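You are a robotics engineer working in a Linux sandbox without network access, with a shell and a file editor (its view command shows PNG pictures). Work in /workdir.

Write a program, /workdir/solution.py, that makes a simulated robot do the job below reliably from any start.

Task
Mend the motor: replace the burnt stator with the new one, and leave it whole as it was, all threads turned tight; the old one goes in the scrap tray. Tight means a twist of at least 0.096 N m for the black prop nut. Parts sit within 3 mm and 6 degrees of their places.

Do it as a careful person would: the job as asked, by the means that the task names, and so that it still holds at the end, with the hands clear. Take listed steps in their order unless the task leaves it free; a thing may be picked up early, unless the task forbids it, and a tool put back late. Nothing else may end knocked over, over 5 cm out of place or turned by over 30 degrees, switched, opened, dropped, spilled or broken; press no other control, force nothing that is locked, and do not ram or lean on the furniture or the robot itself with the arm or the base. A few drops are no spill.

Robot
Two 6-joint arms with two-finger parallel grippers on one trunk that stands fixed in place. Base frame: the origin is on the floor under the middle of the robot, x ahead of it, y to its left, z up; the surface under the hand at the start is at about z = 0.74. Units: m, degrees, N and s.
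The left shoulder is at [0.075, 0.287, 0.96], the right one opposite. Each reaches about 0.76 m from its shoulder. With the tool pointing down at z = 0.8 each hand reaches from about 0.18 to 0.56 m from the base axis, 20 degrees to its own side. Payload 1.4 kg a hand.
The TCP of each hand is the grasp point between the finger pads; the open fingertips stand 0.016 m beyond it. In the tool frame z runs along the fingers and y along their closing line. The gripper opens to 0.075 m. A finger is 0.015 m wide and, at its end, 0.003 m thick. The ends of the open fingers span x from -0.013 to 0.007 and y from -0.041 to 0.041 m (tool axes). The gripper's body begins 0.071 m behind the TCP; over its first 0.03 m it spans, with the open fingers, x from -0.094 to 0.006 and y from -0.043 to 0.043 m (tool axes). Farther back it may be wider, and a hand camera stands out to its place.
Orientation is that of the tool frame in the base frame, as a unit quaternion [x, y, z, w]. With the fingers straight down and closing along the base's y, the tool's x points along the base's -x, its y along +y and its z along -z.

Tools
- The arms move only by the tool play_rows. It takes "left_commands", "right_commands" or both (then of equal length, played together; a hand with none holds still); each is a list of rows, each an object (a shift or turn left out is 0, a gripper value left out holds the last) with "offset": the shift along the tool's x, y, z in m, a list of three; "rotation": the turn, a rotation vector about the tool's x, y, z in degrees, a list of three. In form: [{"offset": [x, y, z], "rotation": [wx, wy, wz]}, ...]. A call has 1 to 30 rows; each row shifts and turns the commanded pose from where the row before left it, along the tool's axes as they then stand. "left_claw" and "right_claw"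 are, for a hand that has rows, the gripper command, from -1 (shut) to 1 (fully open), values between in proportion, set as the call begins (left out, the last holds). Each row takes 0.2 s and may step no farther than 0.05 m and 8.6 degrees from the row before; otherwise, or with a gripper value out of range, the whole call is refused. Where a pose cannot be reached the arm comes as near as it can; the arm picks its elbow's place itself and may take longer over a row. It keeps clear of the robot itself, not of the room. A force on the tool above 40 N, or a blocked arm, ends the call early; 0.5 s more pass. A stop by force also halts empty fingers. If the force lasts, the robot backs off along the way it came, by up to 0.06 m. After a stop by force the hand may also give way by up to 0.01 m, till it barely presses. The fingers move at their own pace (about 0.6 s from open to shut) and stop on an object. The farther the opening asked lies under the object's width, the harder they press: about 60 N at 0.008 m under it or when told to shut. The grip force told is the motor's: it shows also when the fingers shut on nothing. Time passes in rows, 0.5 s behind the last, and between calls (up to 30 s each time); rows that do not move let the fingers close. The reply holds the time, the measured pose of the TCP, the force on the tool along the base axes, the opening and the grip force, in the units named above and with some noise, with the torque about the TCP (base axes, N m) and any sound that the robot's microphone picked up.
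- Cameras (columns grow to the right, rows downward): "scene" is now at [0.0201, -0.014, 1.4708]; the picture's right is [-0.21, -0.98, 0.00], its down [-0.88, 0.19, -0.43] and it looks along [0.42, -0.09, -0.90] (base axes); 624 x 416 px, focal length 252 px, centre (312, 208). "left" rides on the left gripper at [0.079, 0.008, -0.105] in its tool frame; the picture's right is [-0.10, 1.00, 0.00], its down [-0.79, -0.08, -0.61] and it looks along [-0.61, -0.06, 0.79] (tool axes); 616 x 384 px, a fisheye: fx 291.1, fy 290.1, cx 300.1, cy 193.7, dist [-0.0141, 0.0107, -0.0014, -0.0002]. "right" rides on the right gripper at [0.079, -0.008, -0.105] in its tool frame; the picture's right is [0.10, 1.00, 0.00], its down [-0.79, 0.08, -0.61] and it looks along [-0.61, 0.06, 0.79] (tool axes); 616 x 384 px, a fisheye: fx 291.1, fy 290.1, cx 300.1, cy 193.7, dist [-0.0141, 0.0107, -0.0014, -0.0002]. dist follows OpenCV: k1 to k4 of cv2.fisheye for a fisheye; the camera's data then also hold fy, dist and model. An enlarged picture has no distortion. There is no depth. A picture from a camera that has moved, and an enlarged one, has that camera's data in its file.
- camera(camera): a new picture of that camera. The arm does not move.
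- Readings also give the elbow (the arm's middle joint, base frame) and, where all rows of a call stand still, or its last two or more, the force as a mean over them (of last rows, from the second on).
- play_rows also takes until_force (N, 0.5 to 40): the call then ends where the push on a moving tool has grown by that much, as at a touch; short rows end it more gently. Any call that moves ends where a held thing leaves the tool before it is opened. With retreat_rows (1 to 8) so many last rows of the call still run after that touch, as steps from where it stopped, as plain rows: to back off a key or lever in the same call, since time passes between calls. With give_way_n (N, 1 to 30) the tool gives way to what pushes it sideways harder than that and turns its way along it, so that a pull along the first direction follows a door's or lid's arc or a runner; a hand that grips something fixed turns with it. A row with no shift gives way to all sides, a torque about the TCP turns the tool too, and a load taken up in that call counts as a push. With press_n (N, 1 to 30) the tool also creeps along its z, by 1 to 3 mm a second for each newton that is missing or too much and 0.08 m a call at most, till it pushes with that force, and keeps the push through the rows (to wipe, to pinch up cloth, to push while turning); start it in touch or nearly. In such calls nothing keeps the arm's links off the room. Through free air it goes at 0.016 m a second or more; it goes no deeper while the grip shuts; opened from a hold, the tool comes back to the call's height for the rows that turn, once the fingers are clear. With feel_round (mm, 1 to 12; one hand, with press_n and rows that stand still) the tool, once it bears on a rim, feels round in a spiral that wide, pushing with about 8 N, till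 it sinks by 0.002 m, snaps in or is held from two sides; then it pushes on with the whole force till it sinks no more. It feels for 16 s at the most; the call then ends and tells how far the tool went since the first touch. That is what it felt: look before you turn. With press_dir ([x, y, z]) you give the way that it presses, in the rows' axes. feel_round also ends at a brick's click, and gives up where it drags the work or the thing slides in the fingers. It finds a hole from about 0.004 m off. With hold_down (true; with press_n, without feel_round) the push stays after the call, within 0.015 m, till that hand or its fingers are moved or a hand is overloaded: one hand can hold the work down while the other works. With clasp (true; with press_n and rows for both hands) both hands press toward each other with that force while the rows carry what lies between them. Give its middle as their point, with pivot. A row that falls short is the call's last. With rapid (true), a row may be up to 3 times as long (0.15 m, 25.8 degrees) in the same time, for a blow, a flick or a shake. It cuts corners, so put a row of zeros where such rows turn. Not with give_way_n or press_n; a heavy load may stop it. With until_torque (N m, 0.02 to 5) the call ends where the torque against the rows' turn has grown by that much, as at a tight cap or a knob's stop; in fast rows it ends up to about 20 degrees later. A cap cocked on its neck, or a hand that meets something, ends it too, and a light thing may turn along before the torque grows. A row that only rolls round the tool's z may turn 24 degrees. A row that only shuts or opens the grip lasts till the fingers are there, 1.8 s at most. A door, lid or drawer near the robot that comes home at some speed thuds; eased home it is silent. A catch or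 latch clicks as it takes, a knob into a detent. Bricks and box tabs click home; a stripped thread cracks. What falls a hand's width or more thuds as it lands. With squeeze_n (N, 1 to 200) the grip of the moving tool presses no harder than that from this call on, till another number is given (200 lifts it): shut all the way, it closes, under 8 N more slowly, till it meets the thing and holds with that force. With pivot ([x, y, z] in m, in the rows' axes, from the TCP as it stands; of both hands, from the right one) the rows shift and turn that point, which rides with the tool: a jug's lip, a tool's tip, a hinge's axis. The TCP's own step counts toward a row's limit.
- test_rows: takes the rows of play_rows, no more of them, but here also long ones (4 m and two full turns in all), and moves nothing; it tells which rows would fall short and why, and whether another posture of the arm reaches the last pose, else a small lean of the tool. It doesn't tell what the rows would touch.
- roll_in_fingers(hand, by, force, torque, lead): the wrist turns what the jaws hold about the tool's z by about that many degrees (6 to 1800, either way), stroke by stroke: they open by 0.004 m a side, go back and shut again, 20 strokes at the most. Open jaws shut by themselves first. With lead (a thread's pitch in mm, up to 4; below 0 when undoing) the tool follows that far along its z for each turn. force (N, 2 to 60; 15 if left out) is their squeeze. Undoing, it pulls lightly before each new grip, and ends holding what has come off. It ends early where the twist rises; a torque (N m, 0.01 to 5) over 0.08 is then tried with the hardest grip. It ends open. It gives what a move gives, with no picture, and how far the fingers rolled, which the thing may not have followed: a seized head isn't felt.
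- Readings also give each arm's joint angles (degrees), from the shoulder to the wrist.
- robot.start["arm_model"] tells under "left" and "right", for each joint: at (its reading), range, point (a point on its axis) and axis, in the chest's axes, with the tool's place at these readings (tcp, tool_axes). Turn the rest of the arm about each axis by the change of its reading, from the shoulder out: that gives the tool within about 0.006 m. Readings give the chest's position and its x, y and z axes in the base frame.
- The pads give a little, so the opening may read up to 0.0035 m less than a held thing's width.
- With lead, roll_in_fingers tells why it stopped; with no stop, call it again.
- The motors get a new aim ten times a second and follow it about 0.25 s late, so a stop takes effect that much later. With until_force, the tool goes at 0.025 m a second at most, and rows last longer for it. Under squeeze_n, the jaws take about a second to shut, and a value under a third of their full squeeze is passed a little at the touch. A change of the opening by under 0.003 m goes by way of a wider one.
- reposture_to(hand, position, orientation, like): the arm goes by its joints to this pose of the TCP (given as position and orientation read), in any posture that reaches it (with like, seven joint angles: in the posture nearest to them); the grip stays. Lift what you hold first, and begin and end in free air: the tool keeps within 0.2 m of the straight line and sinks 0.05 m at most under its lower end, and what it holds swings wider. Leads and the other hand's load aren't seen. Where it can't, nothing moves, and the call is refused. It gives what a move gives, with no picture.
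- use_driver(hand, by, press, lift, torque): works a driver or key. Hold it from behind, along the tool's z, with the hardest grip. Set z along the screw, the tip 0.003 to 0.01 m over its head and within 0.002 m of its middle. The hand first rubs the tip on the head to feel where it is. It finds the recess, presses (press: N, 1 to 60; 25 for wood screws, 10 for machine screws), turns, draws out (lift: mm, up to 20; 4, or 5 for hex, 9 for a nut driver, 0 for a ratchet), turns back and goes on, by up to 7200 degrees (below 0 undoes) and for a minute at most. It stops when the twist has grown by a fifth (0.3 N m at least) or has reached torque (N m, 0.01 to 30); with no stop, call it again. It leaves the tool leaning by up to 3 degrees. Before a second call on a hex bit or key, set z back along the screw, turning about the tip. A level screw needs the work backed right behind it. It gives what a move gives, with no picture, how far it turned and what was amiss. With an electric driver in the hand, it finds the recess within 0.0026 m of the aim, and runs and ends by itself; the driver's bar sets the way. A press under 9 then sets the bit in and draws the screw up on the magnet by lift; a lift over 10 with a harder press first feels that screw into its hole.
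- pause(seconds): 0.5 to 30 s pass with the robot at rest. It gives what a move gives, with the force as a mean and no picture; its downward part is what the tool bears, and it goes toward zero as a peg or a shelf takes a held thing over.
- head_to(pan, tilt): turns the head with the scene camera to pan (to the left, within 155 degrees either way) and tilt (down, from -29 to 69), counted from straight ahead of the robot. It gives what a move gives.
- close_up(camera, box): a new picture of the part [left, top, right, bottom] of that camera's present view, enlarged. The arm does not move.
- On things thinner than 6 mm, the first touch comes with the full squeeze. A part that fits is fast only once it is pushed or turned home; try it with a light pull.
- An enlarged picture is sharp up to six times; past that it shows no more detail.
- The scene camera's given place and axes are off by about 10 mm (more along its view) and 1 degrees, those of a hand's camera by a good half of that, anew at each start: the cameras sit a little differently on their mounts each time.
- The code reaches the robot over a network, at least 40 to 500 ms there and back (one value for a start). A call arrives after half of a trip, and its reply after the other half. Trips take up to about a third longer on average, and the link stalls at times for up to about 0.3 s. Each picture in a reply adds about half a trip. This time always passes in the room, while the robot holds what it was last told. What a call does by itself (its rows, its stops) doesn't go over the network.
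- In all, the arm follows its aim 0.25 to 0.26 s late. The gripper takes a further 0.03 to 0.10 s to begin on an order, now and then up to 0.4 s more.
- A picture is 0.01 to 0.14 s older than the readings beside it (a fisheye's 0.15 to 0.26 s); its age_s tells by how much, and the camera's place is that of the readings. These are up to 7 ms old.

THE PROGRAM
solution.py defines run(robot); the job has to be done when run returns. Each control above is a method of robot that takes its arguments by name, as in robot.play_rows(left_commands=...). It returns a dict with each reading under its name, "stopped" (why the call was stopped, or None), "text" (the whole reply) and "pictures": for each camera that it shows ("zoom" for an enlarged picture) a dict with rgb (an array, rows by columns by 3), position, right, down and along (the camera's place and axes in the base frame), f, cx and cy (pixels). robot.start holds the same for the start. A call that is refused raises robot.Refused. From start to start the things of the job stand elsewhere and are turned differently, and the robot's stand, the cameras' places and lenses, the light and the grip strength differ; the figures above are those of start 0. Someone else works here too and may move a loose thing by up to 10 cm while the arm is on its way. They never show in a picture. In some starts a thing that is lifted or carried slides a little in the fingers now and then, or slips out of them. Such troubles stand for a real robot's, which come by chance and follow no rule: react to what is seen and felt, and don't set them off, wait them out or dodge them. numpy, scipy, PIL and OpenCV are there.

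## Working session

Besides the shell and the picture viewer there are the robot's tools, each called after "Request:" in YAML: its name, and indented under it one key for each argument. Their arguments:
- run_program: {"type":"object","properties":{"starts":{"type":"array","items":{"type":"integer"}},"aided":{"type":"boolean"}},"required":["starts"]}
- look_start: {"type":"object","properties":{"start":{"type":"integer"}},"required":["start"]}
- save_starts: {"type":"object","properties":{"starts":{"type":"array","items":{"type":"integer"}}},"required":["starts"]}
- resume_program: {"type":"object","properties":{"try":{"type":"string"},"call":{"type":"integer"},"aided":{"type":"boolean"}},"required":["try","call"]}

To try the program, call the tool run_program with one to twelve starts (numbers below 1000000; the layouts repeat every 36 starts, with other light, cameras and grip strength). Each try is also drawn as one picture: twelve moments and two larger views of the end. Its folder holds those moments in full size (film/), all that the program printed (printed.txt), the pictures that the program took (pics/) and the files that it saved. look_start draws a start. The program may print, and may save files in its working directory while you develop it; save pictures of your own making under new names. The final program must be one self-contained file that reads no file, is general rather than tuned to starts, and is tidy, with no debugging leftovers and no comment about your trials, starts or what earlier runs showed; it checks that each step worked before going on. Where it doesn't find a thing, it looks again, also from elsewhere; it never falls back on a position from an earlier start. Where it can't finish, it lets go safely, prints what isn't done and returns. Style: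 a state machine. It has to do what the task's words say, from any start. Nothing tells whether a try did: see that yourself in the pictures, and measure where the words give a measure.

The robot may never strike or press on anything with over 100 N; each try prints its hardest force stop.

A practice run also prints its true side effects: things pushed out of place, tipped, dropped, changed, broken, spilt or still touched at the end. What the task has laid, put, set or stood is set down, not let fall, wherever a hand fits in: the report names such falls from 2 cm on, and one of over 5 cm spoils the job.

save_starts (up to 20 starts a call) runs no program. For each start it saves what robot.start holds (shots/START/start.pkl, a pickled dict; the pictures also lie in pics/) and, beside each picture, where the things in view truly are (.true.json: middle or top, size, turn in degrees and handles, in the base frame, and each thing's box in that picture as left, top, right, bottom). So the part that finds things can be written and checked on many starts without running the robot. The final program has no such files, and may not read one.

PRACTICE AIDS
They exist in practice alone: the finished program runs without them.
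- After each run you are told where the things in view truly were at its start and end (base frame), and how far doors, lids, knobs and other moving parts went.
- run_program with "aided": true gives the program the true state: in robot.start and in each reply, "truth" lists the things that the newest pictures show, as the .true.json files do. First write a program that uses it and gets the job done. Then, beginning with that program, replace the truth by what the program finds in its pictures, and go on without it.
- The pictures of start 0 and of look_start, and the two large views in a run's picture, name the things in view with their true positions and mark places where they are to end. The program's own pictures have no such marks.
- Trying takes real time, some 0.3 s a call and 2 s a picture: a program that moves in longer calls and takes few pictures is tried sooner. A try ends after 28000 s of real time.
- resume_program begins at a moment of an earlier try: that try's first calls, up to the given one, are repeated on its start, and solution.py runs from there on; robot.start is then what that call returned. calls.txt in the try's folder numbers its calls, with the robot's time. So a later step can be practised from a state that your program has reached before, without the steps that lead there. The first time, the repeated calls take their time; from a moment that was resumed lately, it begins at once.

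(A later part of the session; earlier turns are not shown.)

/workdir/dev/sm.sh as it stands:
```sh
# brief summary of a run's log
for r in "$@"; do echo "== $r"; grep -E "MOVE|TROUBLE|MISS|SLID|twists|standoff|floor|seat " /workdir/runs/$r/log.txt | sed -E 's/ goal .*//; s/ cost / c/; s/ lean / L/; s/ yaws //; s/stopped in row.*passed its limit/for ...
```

Request:
run_program:
  starts: [69,39,36,38,40,41,42,43,47,49,51,52]
  aided: true

```text
start 69: the program ran to its end; ended at 1301 s after 804 calls; force stops 0; side effects: none; picture: runs/028_start69/film.png
truly, at the start (base frame, m): motor test stand middle [0.445, -0.113, 0.798], turned -110.0 degrees; stator middle [0.7, -0.057, 0.748], turned 149.0 degrees; motor bell middle [0.445, -0.113, 0.805], turned -110.0 degrees; long propeller middle [0.445, -0.113, 0.821], turned -20.0 degrees; orange collar middle [0.445, -0.113, 0.83], turned -110.0 degrees; black prop nut middle [0.445, -0.113, 0.841], turned -110.0 degrees; red spinner middle [0.445, -0.113, 0.858], turned -110.0 degrees; burnt stator middle [0.445, -0.113, 0.794], turned -110.0 degrees; scrap top [0.66, 0.055, 0.744], turned -135.0 degrees; red motor arm middle [0.446, -0.505, 0.76], turned -45.0 degrees; silver motor arm middle [0.402, -0.549, 0.76], turned -45.0 degrees
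truly, at the end (base frame, m): motor test stand middle [0.446, -0.115, 0.798], turned -108.0 degrees; stator middle [0.446, -0.115, 0.794], turned 102.0 degrees; motor bell middle [0.446, -0.115, 0.805], turned -109.0 degrees; long propeller middle [0.447, -0.115, 0.821], turned -19.0 degrees; orange collar middle [0.446, -0.115, 0.83], turned -109.0 degrees; black prop nut middle [0.446, -0.115, 0.841], turned -5.0 degrees; red spinner middle [0.446, -0.115, 0.858], turned -111.0 degrees; burnt stator middle [0.665, 0.058, 0.752], turned -106.0 degrees; scrap top [0.66, 0.055, 0.744], turned -135.0 degrees; silver motor arm middle [0.402, -0.549, 0.76], turned -45.0 degrees; silver motor arm middle [0.358, -0.593, 0.76], turned -45.0 degrees; red motor arm middle [0.446, -0.505, 0.76], turned -45.0 degrees; red motor arm middle [0.314, -0.637, 0.76], turned -45.0 degrees
pick_up: the bell doesn't show where it was
The motor is mended, and the burnt stator lies in the scrap tray.

start 39: the program ran to its end; ended at 671 s after 319 calls; force stops 0; side effects: none; picture: runs/028_start39/film.png
truly, at the start (base frame, m): motor test stand middle [0.447, -0.038, 0.798], turned -147.0 degrees; stator middle [0.255, -0.132, 0.748], turned 35.0 degrees; motor bell middle [0.447, -0.038, 0.805], turned -147.0 degrees; long propeller middle [0.447, -0.038, 0.821], turned -57.0 degrees; orange collar middle [0.447, -0.038, 0.83], turned -147.0 degrees; black prop nut middle [0.447, -0.038, 0.841], turned -147.0 degrees; red spinner middle [0.447, -0.038, 0.858], turned -147.0 degrees; burnt stator middle [0.447, -0.038, 0.794], turned -147.0 degrees; scrap top [0.554, 0.09, 0.744], turned -135.0 degrees; motor leaflet middle [0.544, -0.24, 0.873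], turned -143.0 degrees; scrap tray middle [0.554, 0.09, 0.752], turned -135.0 degrees; red motor arm middle [0.34, -0.47, 0.76], turned -45.0 degrees
truly, at the end (base frame, m): motor test stand middle [0.447, -0.038, 0.798], turned -147.0 degrees; stator middle [0.255, -0.132, 0.748], turned 35.0 degrees; motor bell middle [0.42, 0.064, 0.751], turned -120.0 degrees; long propeller middle [0.333, -0.104, 0.745], turned 0.0 degrees; orange collar middle [0.288, -0.035, 0.744], turned -150.0 degrees; black prop nut middle [0.278, -0.073, 0.746], turned -62.0 degrees; red spinner middle [0.364, 0.024, 0.75], turned -149.0 degrees; burnt stator middle [0.223, -0.181, 0.748], turned -90.0 degrees; scrap top [0.554, 0.09, 0.744], turned -135.0 degrees; silver motor arm middle [0.296, -0.514, 0.76], turned -45.0 degrees; red motor arm middle [0.34, -0.47, 0.76], turned -45.0 degrees; motor leaflet middle [0.544, -0.24, 0.873], turned -143.0 degrees; silver motor arm middle [0.252, -0.557, 0.76], turned -45.0 degrees; red motor arm middle [0.208, -0.601, 0.76], turned -45.0 degrees; blue flight controller middle [0.439, -0.577, 0.744], turned -135.0 degrees; green canopy middle [0.389, -0.641, 0.75], turned -135.0 degrees
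pick_up: the left arm stopped: the pose is out of reach
pick_up: the left arm stopped: the pose is out of reach
pick_up: the left arm stopped: the pose is out of reach
pick_up: the left arm stopped: the pose is out of reach
pick_up: the left arm stopped: the pose is out of reach
pick_up: the left arm stopped: the pose is out of reach

start 36: the program ran to its end; ended at 1428 s after 872 calls; force stops 0; side effects: none; picture: runs/028_start36/film.png
truly, at the start (base frame, m): motor test stand middle [0.32, -0.088, 0.798], turned -108.0 degrees; stator middle [0.443, 0.009, 0.748], turned 133.0 degrees; motor bell middle [0.32, -0.088, 0.805], turned -108.0 degrees; long propeller middle [0.32, -0.088, 0.821], turned -18.0 degrees; orange collar middle [0.32, -0.088, 0.83], turned -108.0 degrees; black prop nut middle [0.32, -0.088, 0.841], turned -108.0 degrees; red spinner middle [0.32, -0.088, 0.858], turned -108.0 degrees; burnt stator middle [0.32, -0.088, 0.794], turned -108.0 degrees; scrap top [0.518, 0.125, 0.744], turned -135.0 degrees; motor leaflet middle [0.562, -0.194, 0.873], turned -145.0 degrees; red motor arm middle [0.304, -0.434, 0.76], turned -45.0 degrees; scrap tray middle [0.518, 0.125, 0.752], turned -135.0 degrees; silver motor arm middle [0.261, -0.478, 0.76], turned -45.0 degrees; silver motor arm middle [0.217, -0.522, 0.76], turned -45.0 degrees; blue flight controller middle [0.403, -0.542, 0.744], turned -135.0 degrees
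truly, at the end (base frame, m): motor test stand middle [0.324, -0.082, 0.798], turned -108.0 degrees; stator middle [0.325, -0.082, 0.794], turned 132.0 degrees; motor bell middle [0.324, -0.082, 0.805], turned -108.0 degrees; long propeller middle [0.324, -0.082, 0.821], turned -18.0 degrees; orange collar middle [0.324, -0.082, 0.83], turned -105.0 degrees; black prop nut middle [0.324, -0.082, 0.841], turned -18.0 degrees; red spinner middle [0.324, -0.082, 0.858], turned -106.0 degrees; burnt stator middle [0.524, 0.125, 0.752], turned -14.0 degrees; scrap top [0.518, 0.125, 0.744], turned -135.0 degrees; silver motor arm middle [0.261, -0.478, 0.76], turned -45.0 degrees; red motor arm middle [0.304, -0.434, 0.76], turned -45.0 degrees; silver motor arm middle [0.217, -0.522, 0.76], turned -45.0 degrees; red motor arm middle [0.173, -0.566, 0.76], turned -45.0 degrees; blue flight controller middle [0.403, -0.542, 0.744], turned -135.0 degrees; green canopy middle [0.354, -0.605, 0.75], turned -135.0 degrees; green power board middle [0.294, -0.665, 0.748], turned -135.0 degrees
pick_up: the propeller is no longer in the fingers
lay_down: the burnt stator is no longer in the fingers
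lay_down: the scrap tray doesn't show where it was
pick_up: the collar doesn't show where it was
The motor is mended, and the burnt stator lies in the scrap tray.

start 38: the program ran to its end; ended at 1299 s after 788 calls; force stops 0; side effects: none; picture: runs/028_start38/film.png
truly, at the start (base frame, m): motor test stand middle [0.346, -0.154, 0.798], turned -146.0 degrees; stator middle [0.533, 0.093, 0.748], turned -51.0 degrees; motor bell middle [0.346, -0.154, 0.805], turned -146.0 degrees; long propeller middle [0.346, -0.154, 0.821], turned -56.0 degrees; orange collar middle [0.346, -0.154, 0.83], turned -146.0 degrees; black prop nut middle [0.346, -0.154, 0.841], turned -146.0 degrees; red spinner middle [0.346, -0.154, 0.858], turned -146.0 degrees; burnt stator middle [0.346, -0.154, 0.794], turned -146.0 degrees; scrap top [0.474, -0.011, 0.744], turned -100.0 degrees; red motor arm middle [0.34, -0.47, 0.76], turned -45.0 degrees; silver motor arm middle [0.296, -0.514, 0.76], turned -45.0 degrees; motor leaflet middle [0.602, -0.252, 0.873], turned -142.0 degrees; silver motor arm middle [0.252, -0.557, 0.76], turned -45.0 degrees; scrap tray middle [0.474, -0.011, 0.752], turned -100.0 degrees; blue flight controller middle [0.438, -0.577, 0.744], turned -135.0 degrees; red motor arm middle [0.208, -0.601, 0.76], turned -45.0 degrees
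truly, at the end (base frame, m): motor test stand middle [0.346, -0.153, 0.798], turned -146.0 degrees; stator middle [0.346, -0.154, 0.794], turned 65.0 degrees; motor bell middle [0.346, -0.154, 0.805], turned -145.0 degrees; long propeller middle [0.346, -0.153, 0.821], turned -56.0 degrees; orange collar middle [0.346, -0.154, 0.83], turned -147.0 degrees; black prop nut middle [0.346, -0.153, 0.841], turned -55.0 degrees; red spinner middle [0.346, -0.153, 0.858], turned -146.0 degrees; burnt stator middle [0.473, -0.015, 0.752], turned -100.0 degrees; scrap top [0.475, -0.011, 0.744], turned -100.0 degrees; silver motor arm middle [0.296, -0.514, 0.76], turned -45.0 degrees; red motor arm middle [0.34, -0.47, 0.76], turned -45.0 degrees; silver motor arm middle [0.252, -0.557, 0.76], turned -45.0 degrees; red motor arm middle [0.208, -0.601, 0.76], turned -45.0 degrees; blue flight controller middle [0.438, -0.577, 0.744], turned -135.0 degrees; green canopy middle [0.389, -0.641, 0.75], turned -135.0 degrees; green power board middle [0.329, -0.701, 0.748], turned -135.0 degrees
The motor is mended, and the burnt stator lies in the scrap tray.

start 40: the program ran to its end; ended at 77 s after 37 calls; force stops 0; side effects: none; picture: runs/028_start40/film.png
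truly, at the start (base frame, m): motor test stand middle [0.491, -0.136, 0.798], turned -116.0 degrees; stator middle [0.376, -0.014, 0.748], turned 26.0 degrees; motor bell middle [0.491, -0.136, 0.805], turned -116.0 degrees; long propeller middle [0.491, -0.136, 0.821], turned -26.0 degrees; orange collar middle [0.491, -0.136, 0.83], turned -116.0 degrees; black prop nut middle [0.491, -0.136, 0.841], turned -116.0 degrees; red spinner middle [0.491, -0.136, 0.858], turned -116.0 degrees; burnt stator middle [0.491, -0.136, 0.794], turned -116.0 degrees; scrap top [0.554, 0.09, 0.744], turned -135.0 degrees; red motor arm middle [0.34, -0.47, 0.76], turned -45.0 degrees; motor leaflet middle [0.648, -0.32, 0.873], turned -122.0 degrees; scrap tray middle [0.554, 0.09, 0.752], turned -135.0 degrees; silver motor arm middle [0.296, -0.514, 0.76], turned -45.0 degrees; silver motor arm middle [0.252, -0.557, 0.76], turned -45.0 degrees
truly, at the end (base frame, m): motor test stand middle [0.491, -0.136, 0.798], turned -116.0 degrees; stator middle [0.376, -0.014, 0.748], turned 26.0 degrees; motor bell middle [0.491, -0.136, 0.805], turned -116.0 degrees; long propeller middle [0.491, -0.136, 0.821], turned -26.0 degrees; orange collar middle [0.491, -0.136, 0.83], turned -116.0 degrees; black prop nut middle [0.491, -0.136, 0.841], turned -116.0 degrees; red spinner middle [0.491, -0.136, 0.858], turned -116.0 degrees; burnt stator middle [0.491, -0.136, 0.794], turned -116.0 degrees; scrap top [0.554, 0.09, 0.744], turned -135.0 degrees; red motor arm middle [0.34, -0.47, 0.76], turned -45.0 degrees; silver motor arm middle [0.296, -0.514, 0.76], turned -45.0 degrees; silver motor arm middle [0.252, -0.557, 0.76], turned -45.0 degrees; blue flight controller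 middle [0.438, -0.577, 0.744], turned -135.0 degrees; green canopy middle [0.389, -0.641, 0.75], turned -135.0 degrees; red motor arm middle [0.208, -0.601, 0.76], turned -45.0 degrees; green power board middle [0.329, -0.701, 0.748], turned -135.0 degrees
choose: the motor stand doesn't show where it was
choose: the motor stand doesn't show where it was
choose: the motor stand doesn't show where it was
choose: the motor stand doesn't show where it was
choose: the motor stand doesn't show where it was
choose: the motor stand doesn't show where it was

start 41: the program ran to its end; ended at 1120 s after 635 calls; force stops 0; side effects: none; picture: runs/028_start41/film.png
truly, at the start (base frame, m): motor test stand middle [0.342, -0.168, 0.798], turned -132.0 degrees; stator middle [0.401, -0.006, 0.748], turned 19.0 degrees; motor bell middle [0.342, -0.168, 0.805], turned -132.0 degrees; long propeller middle [0.342, -0.168, 0.821], turned -42.0 degrees; orange collar middle [0.342, -0.168, 0.83], turned -132.0 degrees; black prop nut middle [0.342, -0.168, 0.841], turned -132.0 degrees; red spinner middle [0.342, -0.168, 0.858], turned -132.0 degrees; burnt stator middle [0.342, -0.168, 0.794], turned -132.0 degrees; scrap top [0.47, -0.09, 0.744], turned -145.0 degrees; motor leaflet middle [0.579, -0.313, 0.873], turned -140.0 degrees; red motor arm middle [0.304, -0.505, 0.76], turned -45.0 degrees; scrap tray middle [0.47, -0.09, 0.752], turned -145.0 degrees; silver motor arm middle [0.26, -0.549, 0.76], turned -45.0 degrees; silver motor arm middle [0.217, -0.593, 0.76], turned -45.0 degrees
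truly, at the end (base frame, m): motor test stand middle [0.342, -0.168, 0.798], turned -132.0 degrees; stator middle [0.342, -0.168, 0.794], turned -72.0 degrees; motor bell middle [0.342, -0.169, 0.805], turned -132.0 degrees; long propeller middle [0.343, -0.168, 0.821], turned -42.0 degrees; orange collar middle [0.342, -0.168, 0.83], turned -132.0 degrees; black prop nut middle [0.342, -0.168, 0.841], turned -28.0 degrees; red spinner middle [0.342, -0.168, 0.858], turned -131.0 degrees; burnt stator middle [0.471, -0.091, 0.752], turned -115.0 degrees; scrap top [0.47, -0.09, 0.744], turned -145.0 degrees; red motor arm middle [0.304, -0.505, 0.76], turned -45.0 degrees; silver motor arm middle [0.26, -0.549, 0.76], turned -45.0 degrees; silver motor arm middle [0.217, -0.593, 0.76], turned -45.0 degrees; red motor arm middle [0.173, -0.637, 0.76], turned -45.0 degrees; blue flight controller middle [0.403, -0.612, 0.744], turned -135.0 degrees; green canopy middle [0.354, -0.676, 0.75], turned -135.0 degrees; motor leaflet middle [0.579, -0.313, 0.873], turned -140.0 degrees
The motor is mended, and the burnt stator lies in the scrap tray.

start 42: the program ran to its end; ended at 940 s after 555 calls; force stops 0; side effects: mr burnt is still touched; picture: runs/028_start42/film.png
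truly, at the start (base frame, m): motor test stand middle [0.475, -0.211, 0.798], turned -173.0 degrees; stator middle [0.519, 0.037, 0.748], turned -133.0 degrees; motor bell middle [0.475, -0.211, 0.805], turned -173.0 degrees; long propeller middle [0.475, -0.211, 0.821], turned -83.0 degrees; black prop nut middle [0.475, -0.211, 0.841], turned -173.0 degrees; red spinner middle [0.475, -0.211, 0.858], turned -173.0 degrees; burnt stator middle [0.475, -0.211, 0.794], turned -173.0 degrees; scrap top [0.608, -0.047, 0.744], turned -170.0 degrees; red motor arm middle [0.41, -0.47, 0.76], turned -45.0 degrees; silver motor arm middle [0.367, -0.514, 0.76], turned -45.0 degrees; silver motor arm middle [0.323, -0.557, 0.76], turned -45.0 degrees; red motor arm middle [0.279, -0.601, 0.76], turned -45.0 degrees; blue flight controller middle [0.509, -0.577, 0.744], turned -135.0 degrees; scrap tray middle [0.608, -0.047, 0.752], turned -170.0 degrees; motor leaflet middle [0.72, -0.312, 0.873], turned -137.0 degrees; green canopy middle [0.46, -0.641, 0.75], turned -135.0 degrees
truly, at the end (base frame, m): motor test stand middle [0.475, -0.212, 0.798], turned -173.0 degrees; stator middle [0.519, 0.037, 0.748], turned -133.0 degrees; motor bell middle [0.351, -0.245, 0.751], turned -180.0 degrees; long propeller middle [0.424, -0.117, 0.745], turned -69.0 degrees; orange collar middle [0.287, -0.2, 0.744], turned -106.0 degrees; black prop nut middle [0.342, -0.076, 0.746], turned -133.0 degrees; red spinner middle [0.405, -0.063, 0.75], turned -179.0 degrees; burnt stator middle [0.598, -0.051, 0.852], turned -172.0 degrees; scrap top [0.608, -0.047, 0.744], turned -170.0 degrees; scrap tray middle [0.608, -0.047, 0.752], turned -170.0 degrees; motor leaflet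 middle [0.72, -0.312, 0.873], turned -137.0 degrees
lay_down: the scrap tray doesn't show where it was
lay_down: the scrap tray doesn't show where it was
lay_down: the scrap tray doesn't show where it was
lay_down: the scrap tray doesn't show where it was
lay_down: the scrap tray doesn't show where it was
lay_down: the scrap tray doesn't show where it was

start 43: the program ran to its end; ended at 1092 s after 676 calls; force stops 0; side effects: none; picture: runs/028_start43/film.png
truly, at the start (base frame, m): motor test stand middle [0.435, -0.15, 0.798], turned -142.0 degrees; stator middle [0.303, -0.102, 0.748], turned 53.0 degrees; motor bell middle [0.435, -0.15, 0.805], turned -142.0 degrees; long propeller middle [0.435, -0.15, 0.821], turned -52.0 degrees; orange collar middle [0.435, -0.15, 0.83], turned -142.0 degrees; black prop nut middle [0.435, -0.15, 0.841], turned -142.0 degrees; red spinner middle [0.435, -0.15, 0.858], turned -142.0 degrees; burnt stator middle [0.435, -0.15, 0.794], turned -142.0 degrees; scrap top [0.347, -0.013, 0.744], turned 139.0 degrees; scrap tray middle [0.347, -0.013, 0.752], turned 139.0 degrees; red motor arm middle [0.304, -0.434, 0.76], turned -45.0 degrees; silver motor arm middle [0.261, -0.478, 0.76], turned -45.0 degrees; motor leaflet middle [0.627, -0.279, 0.873], turned -122.0 degrees; silver motor arm middle [0.217, -0.522, 0.76], turned -45.0 degrees; blue flight controller middle [0.403, -0.542, 0.744], turned -135.0 degrees; red motor arm middle [0.173, -0.566, 0.76], turned -45.0 degrees
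truly, at the end (base frame, m): motor test stand middle [0.436, -0.15, 0.798], turned -142.0 degrees; stator middle [0.435, -0.15, 0.794], turned 9.0 degrees; motor bell middle [0.436, -0.15, 0.805], turned -142.0 degrees; long propeller middle [0.436, -0.15, 0.821], turned -52.0 degrees; orange collar middle [0.436, -0.15, 0.83], turned -142.0 degrees; black prop nut middle [0.436, -0.15, 0.841], turned -46.0 degrees; red spinner middle [0.436, -0.15, 0.858], turned -142.0 degrees; burnt stator middle [0.345, -0.016, 0.752], turned -131.0 degrees; scrap top [0.347, -0.013, 0.744], turned 139.0 degrees; red motor arm middle [0.304, -0.434, 0.76], turned -45.0 degrees; silver motor arm middle [0.261, -0.478, 0.76], turned -45.0 degrees; silver motor arm middle [0.217, -0.522, 0.76], turned -45.0 degrees; red motor arm middle [0.173, -0.566, 0.76], turned -45.0 degrees; blue flight controller middle [0.403, -0.542, 0.744], turned -135.0 degrees; green canopy middle [0.354, -0.605, 0.75], turned -135.0 degrees; scrap tray middle [0.347, -0.013, 0.752], turned 139.0 degrees
The motor is mended, and the burnt stator lies in the scrap tray.

start 47: the program ran to its end; ended at 1185 s after 662 calls; force stops 0; side effects: none; picture: runs/028_start47/film.png
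truly, at the start (base frame, m): motor test stand middle [0.473, -0.195, 0.798], turned -126.0 degrees; stator middle [0.304, -0.213, 0.748], turned 7.0 degrees; motor bell middle [0.473, -0.195, 0.805], turned -126.0 degrees; long propeller middle [0.473, -0.195, 0.821], turned -36.0 degrees; orange collar middle [0.473, -0.195, 0.83], turned -126.0 degrees; black prop nut middle [0.473, -0.195, 0.841], turned -126.0 degrees; red spinner middle [0.473, -0.195, 0.858], turned -126.0 degrees; burnt stator middle [0.473, -0.195, 0.794], turned -126.0 degrees; scrap top [0.406, -0.061, 0.744], turned -27.0 degrees; motor leaflet middle [0.573, -0.354, 0.873], turned -137.0 degrees; scrap tray middle [0.406, -0.061, 0.752], turned -27.0 degrees; red motor arm middle [0.34, -0.54, 0.76], turned -45.0 degrees; silver motor arm middle [0.296, -0.584, 0.76], turned -45.0 degrees; silver motor arm middle [0.252, -0.628, 0.76], turned -45.0 degrees
truly, at the end (base frame, m): motor test stand middle [0.473, -0.195, 0.798], turned -126.0 degrees; stator middle [0.473, -0.196, 0.794], turned -66.0 degrees; motor bell middle [0.473, -0.196, 0.805], turned -125.0 degrees; long propeller middle [0.473, -0.195, 0.821], turned -36.0 degrees; orange collar middle [0.473, -0.196, 0.83], turned -124.0 degrees; black prop nut middle [0.473, -0.195, 0.841], turned -30.0 degrees; red spinner middle [0.473, -0.195, 0.858], turned -127.0 degrees; burnt stator middle [0.405, -0.065, 0.752], turned -87.0 degrees; scrap top [0.406, -0.061, 0.744], turned -27.0 degrees; red motor arm middle [0.34, -0.54, 0.76], turned -45.0 degrees; silver motor arm middle [0.296, -0.584, 0.76], turned -45.0 degrees; silver motor arm middle [0.252, -0.628, 0.76], turned -45.0 degrees; red motor arm middle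 [0.208, -0.672, 0.76], turned -45.0 degrees; motor leaflet middle [0.573, -0.354, 0.873], turned -137.0 degrees; blue flight controller middle [0.438, -0.648, 0.744], turned -135.0 degrees; green canopy middle [0.389, -0.711, 0.75], turned -135.0 degrees
The motor is mended, and the burnt stator lies in the scrap tray.

start 49: the program ran to its end; ended at 1182 s after 705 calls; force stops 0; side effects: none; picture: runs/028_start49/film.png
truly, at the start (base frame, m): motor test stand middle [0.399, -0.198, 0.798], turned -95.0 degrees; stator middle [0.345, 0.002, 0.748], turned -134.0 degrees; motor bell middle [0.399, -0.198, 0.805], turned -95.0 degrees; long propeller middle [0.399, -0.198, 0.821], turned -5.0 degrees; orange collar middle [0.399, -0.198, 0.83], turned -95.0 degrees; black prop nut middle [0.399, -0.198, 0.841], turned -95.0 degrees; red spinner middle [0.399, -0.198, 0.858], turned -95.0 degrees; burnt stator middle [0.399, -0.198, 0.794], turned -95.0 degrees; scrap top [0.479, -0.022, 0.744], turned 94.0 degrees; red motor arm middle [0.34, -0.47, 0.76], turned -45.0 degrees; silver motor arm middle [0.296, -0.514, 0.76], turned -45.0 degrees; silver motor arm middle [0.252, -0.557, 0.76], turned -45.0 degrees; scrap tray middle [0.479, -0.022, 0.752], turned 94.0 degrees; blue flight controller middle [0.439, -0.577, 0.744], turned -135.0 degrees; red motor arm middle [0.208, -0.601, 0.76], turned -45.0 degrees
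truly, at the end (base frame, m): motor test stand middle [0.399, -0.198, 0.798], turned -95.0 degrees; stator middle [0.399, -0.198, 0.794], turned 145.0 degrees; motor bell middle [0.399, -0.198, 0.805], turned -95.0 degrees; long propeller middle [0.399, -0.198, 0.821], turned -5.0 degrees; orange collar middle [0.399, -0.198, 0.83], turned -95.0 degrees; black prop nut middle [0.399, -0.198, 0.841], turned -13.0 degrees; red spinner middle [0.399, -0.198, 0.858], turned -96.0 degrees; burnt stator middle [0.475, -0.021, 0.752], turned -116.0 degrees; scrap top [0.479, -0.022, 0.744], turned 94.0 degrees; silver motor arm middle [0.296, -0.514, 0.76], turned -45.0 degrees; red motor arm middle [0.34, -0.47, 0.76], turned -45.0 degrees; silver motor arm middle [0.252, -0.557, 0.76], turned -45.0 degrees; red motor arm middle [0.208, -0.601, 0.76], turned -45.0 degrees; blue flight controller middle [0.439, -0.577, 0.744], turned -135.0 degrees; green canopy middle [0.389, -0.641, 0.75], turned -135.0 degrees; green power board middle [0.329, -0.701, 0.748], turned -135.0 degrees
pick_up: the new stator doesn't show where it was
The motor is mended, and the burnt stator lies in the scrap tray.

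start 51: the program ran to its end; ended at 1361 s after 785 calls; force stops 0; side effects: none; picture: runs/028_start51/film.png
truly, at the start (base frame, m): motor test stand middle [0.399, -0.233, 0.798], turned -107.0 degrees; stator middle [0.445, -0.024, 0.748], turned 81.0 degrees; motor bell middle [0.399, -0.233, 0.805], turned -107.0 degrees; long propeller middle [0.399, -0.233, 0.821], turned -17.0 degrees; orange collar middle [0.399, -0.233, 0.83], turned -107.0 degrees; black prop nut middle [0.399, -0.233, 0.841], turned -107.0 degrees; red spinner middle [0.399, -0.233, 0.858], turned -107.0 degrees; burnt stator middle [0.399, -0.233, 0.794], turned -107.0 degrees; scrap top [0.589, 0.054, 0.744], turned -135.0 degrees; red motor arm middle [0.375, -0.505, 0.76], turned -45.0 degrees; motor leaflet middle [0.609, -0.378, 0.873], turned -138.0 degrees; silver motor arm middle [0.331, -0.549, 0.76], turned -45.0 degrees; silver motor arm middle [0.287, -0.593, 0.76], turned -45.0 degrees
truly, at the end (base frame, m): motor test stand middle [0.399, -0.233, 0.798], turned -107.0 degrees; stator middle [0.398, -0.233, 0.794], turned 13.0 degrees; motor bell middle [0.399, -0.233, 0.805], turned -107.0 degrees; long propeller middle [0.399, -0.232, 0.821], turned -17.0 degrees; orange collar middle [0.399, -0.233, 0.83], turned -107.0 degrees; black prop nut middle [0.399, -0.233, 0.841], turned -11.0 degrees; red spinner middle [0.399, -0.233, 0.858], turned -106.0 degrees; burnt stator middle [0.593, 0.055, 0.752], turned 0.0 degrees; scrap top [0.589, 0.054, 0.744], turned -135.0 degrees; silver motor arm middle [0.331, -0.549, 0.76], turned -45.0 degrees; red motor arm middle [0.375, -0.505, 0.76], turned -45.0 degrees; silver motor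 arm middle [0.287, -0.593, 0.76], turned -45.0 degrees; red motor arm middle [0.243, -0.637, 0.76], turned -45.0 degrees; blue flight controller middle [0.474, -0.612, 0.744], turned -135.0 degrees; motor leaflet middle [0.609, -0.378, 0.873], turned -138.0 degrees; green canopy middle [0.424, -0.676, 0.75], turned -135.0 degrees
lay_down: the scrap tray doesn't show where it was
The motor is mended, and the burnt stator lies in the scrap tray.

start 52: the program ran to its end; ended at 1041 s after 557 calls; force stops 0; side effects: none; picture: runs/028_start52/film.png
truly, at the start (base frame, m): motor test stand middle [0.41, -0.144, 0.798], turned -151.0 degrees; stator middle [0.282, -0.113, 0.748], turned 45.0 degrees; motor bell middle [0.41, -0.144, 0.805], turned -151.0 degrees; long propeller middle [0.41, -0.144, 0.821], turned -61.0 degrees; orange collar middle [0.41, -0.144, 0.83], turned -151.0 degrees; black prop nut middle [0.41, -0.144, 0.841], turned -151.0 degrees; red spinner middle [0.41, -0.144, 0.858], turned -151.0 degrees; burnt stator middle [0.41, -0.144, 0.794], turned -151.0 degrees; scrap top [0.483, 0.019, 0.744], turned -135.0 degrees; scrap tray middle [0.483, 0.019, 0.752], turned -135.0 degrees; motor leaflet middle [0.603, -0.366, 0.873], turned -129.0 degrees; red motor arm middle [0.269, -0.54, 0.76], turned -45.0 degrees; silver motor arm middle [0.225, -0.584, 0.76], turned -45.0 degrees
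truly, at the end (base frame, m): motor test stand middle [0.41, -0.144, 0.798], turned -151.0 degrees; stator middle [0.41, -0.144, 0.794], turned 88.0 degrees; motor bell middle [0.41, -0.144, 0.805], turned -160.0 degrees; long propeller middle [0.41, -0.144, 0.821], turned 168.0 degrees; orange collar middle [0.41, -0.144, 0.83], turned 28.0 degrees; black prop nut middle [0.41, -0.144, 0.841], turned 85.0 degrees; red spinner middle [0.351, -0.064, 0.75], turned -149.0 degrees; burnt stator middle [0.483, 0.016, 0.752], turned -135.0 degrees; scrap top [0.483, 0.019, 0.744], turned -135.0 degrees; scrap tray middle [0.483, 0.019, 0.752], turned -135.0 degrees; motor leaflet middle [0.603, -0.366, 0.873], turned -129.0 degrees
lay_down: the prop nut is no longer in the fingers
tighten: the motor stand doesn't show where it was
tighten: the motor stand doesn't show where it was
tighten: the motor stand doesn't show where it was
tighten: the motor stand doesn't show where it was
tighten: the motor stand doesn't show where it was
```

```bash
cd /workdir/dev; sh sm.sh 028_start52 028_start36 | cut -c1-260; grep -v "^ \." ../runs/028_start40/log.txt | grep -v TRUTH | head -30
```

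```text
== 028_start52

[7] MOVE spinner right c0.21 L-0[28, 30]; floor -0.1;
[39] MOVE prop nut right c0.11 L-0[28, 28]; SLID;
[152] MOVE prop nut right c0.34 L1[90, 75];
[153] TROUBLE the prop nut is no longer in the fingers;
[156] MOVE collar right c0.43 L-0[28, 75]; floor 0.9;
[187] MOVE propeller right c0.28 L-0[28, 10]; floor -1.0;
[220] MOVE bell right c0.26 L-0[28, 15]; floor -1.2;
[252] MOVE burnt stator right c0.58 L15[28, 45]; floor -0.6;
[285] MOVE new stator right c0.09 L5[0, 28]; floor -0.2; seat 0.0; standoff 0.0 yaw -0.3;
[335] MOVE bell right c0.00 L-0[15, 28]; floor -0.3; seat -0.2; standoff -0.2 yaw -0.9;
[372] MOVE propeller right c0.00 L-0[10, 28]; floor -2.1; seat -1.4; standoff -1.3 yaw 0.1;
[416] MOVE collar right c0.02 L-0[75, 28]; floor 0.0; seat -1.3; standoff -0.8 yaw -0.1; standoff prop yaw 0.1;
[460] MOVE prop nut right c0.07 L-0[61, 73]; floor 3.0; seat -7.7; standoff -3.1 yaw 0.1; standoff prop yaw 0.1;
[506] MOVE prop nut right c0.14 L-0[29, 29];
[541] TROUBLE the motor stand doesn't show where it was;
[543] MOVE prop nut right c0.35 L5[30, 30];
[545] TROUBLE the motor stand doesn't show where it was;
[547] MOVE prop nut right c0.35 L5[30, 30];
[549] TROUBLE the motor stand doesn't show where it was;
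[551] MOVE prop nut right c0.35 L5[30, 30];
[553] TROUBLE the motor stand doesn't show where it was;
[555] MOVE prop nut right c0.35 L5[30, 30];
[557] TROUBLE the motor stand doesn't show where it was;
== 028_start36

[7] MOVE spinner right c0.82 L-0[43, 75]; floor 1.4;
[38] MOVE prop nut right c0.10 L-0[43, 43];
[140] MOVE prop nut right c1.06 L0[102, 74]; floor 0.3;
[157] MOVE collar right c1.40 L10[73, 90]; floor 0.5;
[190] MOVE propeller right c0.51 L-0[73, 40];
[203] TROUBLE the propeller is no longer in the fingers;
[208] MOVE propeller right c0.52 L-0[67, 40]; floor 1.2;
[239] MOVE bell right c0.84 L5[43, 15]; floor 1.0;
[270] MOVE burnt stator right c4.17 L-0[43, 60]; floor 0.5;
[298] MOVE burnt stator left c0.61 L15[-90, -45];
[303] MOVE burnt stator left c0.45 L10[-90, -45]; floor -0.3;
[321] TROUBLE the burnt stator is no longer in the fingers;
[324] MOVE burnt stator left c0.47 L10[-82, -45]; floor -0.2;
[341] TROUBLE the scrap tray doesn't show where it was;
[349] MOVE burnt stator left c1.37 L10[-87, 0]; floor 3.7;
[364] MOVE burnt stator left c0.78 L15[-30, -44]; floor 0.2; floor 1.6;
[395] MOVE new stator right c0.18 L10[21, 13]; floor -0.6; seat -0.0; standoff 0.0 yaw -89.7;
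[458] MOVE bell right c0.10 L5[16, 43]; floor -0.2; seat -0.6; standoff -0.1 yaw -0.1;
[502] MOVE propeller right c0.03 L-0[40, 73]; floor -0.5; seat -1.1; standoff -0.5 yaw -0.1;
[546] MOVE collar right c0.63 L10[90, 73];
[548] TROUBLE the collar doesn't show where it was;
[550] MOVE collar right c1.15 L-10[105, 88]; floor 0.4; MISS; seat -2.9; standoff 0.2 yaw -0.2; standoff prop yaw -0.1;
[614] MOVE prop nut right c0.08 L-0[61, 88]; floor -0.3; MISS; MISS; MISS; seat -2.3; standoff 6.4 yaw -0.3; standoff prop yaw -0.1;
[713] MOVE prop nut right c0.10 L-0[42, 42]; twists [0.19, 0.57];
[821] MOVE spinner right c0.01 L-0[75, 43]; floor 0.7; seat -1.8; standoff 1.3 yaw 0.1; standoff prop yaw 0.2; standoff prop yaw 0.4;
[0] STATE survey None cpu 1
[3] mat shares {'motor': 0.0, 'scrap': 0.0, 'new s': 0.0}
[3] likely motor stand [ 0.4925 -0.1075] 65 0.86
[3] recognise motor stand q0.48 c0.77 [ 494.6 -110.1  739. ] d [ 2.1 -2.6 -1. ] yaw 64.1 tilt 0.0
[3] likely motor stand [ 0.475 -0.54 ] 135 0.57
[3] recognise motor stand q0.54 c0.68 [ 469.7 -551.8  742.8] d [ -5.3 -11.8   2.8] yaw 135.3 tilt 0.2
[3] likely motor stand [ 0.53  -0.375] 55 0.51
[3] recognise motor stand q0.35 c0.75 [ 530.  -381.5  742.1] d [ 0.  -6.5  2.1] yaw 52.0 tilt 0.2
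[3] likely scrap tray [0.5575 0.1125] 40 0.99
[3] recognise scrap tray q0.87 c0.94 [557.9 113.3 734.3] d [ 0.4  0.8 -5.7] yaw 41.4 tilt 0.7
[3] likely scrap tray [0.52   0.0825] 35 0.47
[3] recognise scrap tray q0.16 c0.67 [528.9  92.6 745.6] d [ 8.9 10.1  5.6] yaw 36.2 tilt 0.1
[3] likely scrap tray [0.595  0.0825] 50 0.43
[3] recognise scrap tray q0.23 c0.58 [587.8  85.5 736.1] d [-7.2  3.  -3.9] yaw 49.5 tilt 0.2
[3] likely new stator [0.3825 0.01  ] 0 0.5
[3] recognise new stator q0.85 c0.23 [383.2  10.2 738.5] d [ 0.7  0.2 -1.5] yaw 7.2 tilt 0.2
[3] STATE choose None cpu 4
[6] fingers right 0.99 [-2.2463  0.0616  4.1675]
[7] sight q0.28 moved [ 18.2  46.3 -26.8] turn 4.1 twist 0.0
[7] TROUBLE the motor stand doesn't show where it was
[7] STATE recover None cpu 8
[7] STATE survey None cpu 8
[9] mat shares {'motor': 0.02, 'scrap': 0.02, 'new s': 0.33}
[9] likely motor stand [ 0.4925 -0.1075] 65 0.86
[9] recognise motor stand q0.48 c0.76 [ 494.4 -110.1  739.4] d [ 1.9 -2.6 -0.6] yaw 64.1 tilt 0.0
[9] likely motor stand [ 0.47   -0.5375] 135 0.55
[9] recognise motor stand q0.59 c0.67 [ 468.8 -550.2  744.7] d [ -1.2 -12.7   4.7] yaw 135.3 tilt 0.3
[9] likely motor stand [ 0.4725 -0.17  ] 75 0.39
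[9] recognise motor stand q0.17 c0.31 [ 464.5 -185.8  737.9] d [ -8.  -15.8  -2.1] yaw 73.3 tilt 0.0
[9] STATE choose None cpu 10
```

```bash
cd /workdir/dev; cat m.py h.py; ls ../runs/028_start40/dbg | head -30
```

```text
import sys,glob,cv2,os
sys.path.insert(0,'/workdir/dev')
from u import tile
sz=int(sys.argv[1]);fs=[f for a in sys.argv[2:] for f in sorted(glob.glob(a))]
ims=[]
for f in fs:
    im=cv2.imread(f)[...,::-1];im=cv2.resize(im,(sz,sz*im.shape[0]//im.shape[1]),interpolation=cv2.INTER_AREA);cv2.putText(im,os.path.abspath(f).split('start')[-1].replace('/dbg/',' ')[:-4],(4,14),0,.45,(255,255,0),1);ims.append(im)
if os.path.exists('/tmp/m.png'): os.remove('/tmp/m.png')
tile(ims,max(1,1850//sz))
"""offline harness: rebuild the views of a run"""
import sys,os,re,glob,json,pickle,cv2,numpy as np
os.makedirs('/tmp/w',exist_ok=True); os.chdir('/tmp/w')
sys.path.insert(0,'/workdir'); sys.path.insert(0,'/workdir/dev')
import solution as S
from solution import *
from u import tile
def pics(run):
    d='/workdir/runs/'+run
    calls=[int(l.split()[0]) for l in open(d+'/calls.txt') if 'close_up' in l]
    fs=sorted(glob.glob(d+'/pics/*_zoom.png'),key=lambda f:int(os.path.basename(f).split('_')[0]))
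    assert len(fs)==len(calls),(len(fs),len(calls))
    return dict(zip(calls,fs))
def picture(f):
    p=json.load(open(f[:-4]+'.json')); p['rgb']=cv2.imread(f)[...,::-1]; return p
def job_at(run,n):
    fs=[f for f in sorted(glob.glob('/workdir/runs/%s/st/*.pkl'%run))]
    f=min(fs,key=lambda f:abs(int(f[-8:-4])-n)+(999 if f[-8:-4]=='0000' else 0))
    return S.dev_load(f,None)
def old_view(run,n):
    L=open('/workdir/runs/%s/log.txt'%run).read().split('\n')
    last=[l for l in L if re.match(r' \.(\d+) ',l) and int(l.split()[0][1:])<n][-1]
    job=job_at(run,n); arm=job.arms[0 if last.split()[1]=='r' else 1]
    w=float(re.search(r' w ([\d.]+)',last).group(1))/1000
    p=picture(pics(run)[n]); j0=job_at(run,-999) ; j0=S.dev_load('/workdir/runs/%s/st/0000.pkl'%run,None)
    read=camera_pose(p)@j0.arms[job.arms.index(arm)].mount
    tool=pose(read[:3,3]+arm.shift,arm.twist@read[:3,:3])
    v=View(p,arm.green); v.camera=tool@inverse(arm.mount)
    halves = (np.vstack([FINGER[1:6], FINGER[5] * (1, 0, 1)]), np.vstack([FINGER[[0, 1, 5, 6]], FINGER_ROOT]))
    v.hide(tool, [PALM, *(body for half in halves for body in both_fingers(half, w))])
    v.tool=tool; v.w=w
    return v,job
def old_cases(run,name):
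    out={}
    for l in open('/workdir/runs/%s/log.txt'%run):
        m=re.match(r'\[(\d+)\] recognise %s q\S+ c\S+ \[(.*?)\] d \[(.*?)\] yaw (\S+)'%name,l)
        if m and int(m.group(1))>5: out.setdefault(int(m.group(1)),pose((np.fromstring(m.group(2),sep=' '))/1000,rot('z',float(m.group(4)))))
    return out
def drawn(view,text=''):
    im=np.ascontiguousarray((255*(view.rgb/255)**0.6).astype('u1'))
    uv,e,met=view.last[:3]
    for q,m in zip(uv,met): cv2.circle(im,tuple(np.round(np.clip(q,-999,1999)*16).astype(int)),12,(0,255,0) if m else (255,0,255),-1,cv2.LINE_AA,4)
    cv2.putText(im,text,(4,16),0,.55,(255,255,0),1); return im
def crop(im,view,frame,r,size=450):
    p=carried(inverse(view.camera),frame); c=view.pixels(p); h=r*view.f/p[2]
    M=np.array([[size/2/h,0,size/2-c[0]*size/2/h],[0,size/2/h,size/2-c[1]*size/2/h]]); return cv2.warpAffine(im,M,(size,size),flags=cv2.INTER_CUBIC)
def new_cases(run,name=None):
    P=pics(run); f=open('/workdir/runs/%s/cases.pkl'%run,'rb')
    while True:
        try: n,nm,cam,green,hid,guesses,reach,slack,frame=pickle.load(f)
        except EOFError: return
        if name and nm!=name: continue
        def mk(n=n,cam=cam,green=green,hid=hid):
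            v=View(picture(P[n]),green); v.camera=cam; v.hidden=cv2.imdecode(hid,0); return v
        yield n,nm,mk,guesses,reach,slack,frame
def bench_for(stand_frame,stack):
    b=Bench(); T={t.name:t for t in b.things}; b.stand.frame=stand_frame; b.stack=[]
    for nm,fr in stack: T[nm].frame=fr; b.stack.append(T[nm])
    return b
003_chart.pkl
003_motor_stand.jpg
003_new_stator.jpg
003_scrap_tray.jpg
006_fingers.jpg
007_sight.jpg
009_chart.pkl
009_motor_stand.jpg
012_fingers.jpg
013_sight.jpg
015_chart.pkl
015_motor_stand.jpg
018_fingers.jpg
019_sight.jpg
021_chart.pkl
021_motor_stand.jpg
024_fingers.jpg
025_sight.jpg
027_chart.pkl
027_motor_stand.jpg
030_fingers.jpg
031_sight.jpg
033_chart.pkl
033_motor_stand.jpg
036_fingers.jpg
037_sight.jpg
```

```bash
cd /workdir/dev; python3 m.py 920 '../runs/028_start40/dbg/003_motor_stand.jpg' '../runs/028_start42/dbg/*scrap_tray.jpg' 2>&1 | head; ls ../runs/028_start42/dbg/*tray*; python3 m.py 920 '../runs/028_start40/dbg/003_motor_stand.jpg'
```

```text
../runs/028_start42/dbg/003_scrap_tray.jpg
../runs/028_start42/dbg/326_scrap_tray.jpg
../runs/028_start42/dbg/332_scrap_tray.jpg
../runs/028_start42/dbg/373_scrap_tray.jpg
../runs/028_start42/dbg/379_scrap_tray.jpg
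../runs/028_start42/dbg/420_scrap_tray.jpg
../runs/028_start42/dbg/426_scrap_tray.jpg
../runs/028_start42/dbg/466_scrap_tray.jpg
../runs/028_start42/dbg/472_scrap_tray.jpg
../runs/028_start42/dbg/511_scrap_tray.jpg
../runs/028_start42/dbg/517_scrap_tray.jpg
../runs/028_start42/dbg/555_scrap_tray.jpg
```

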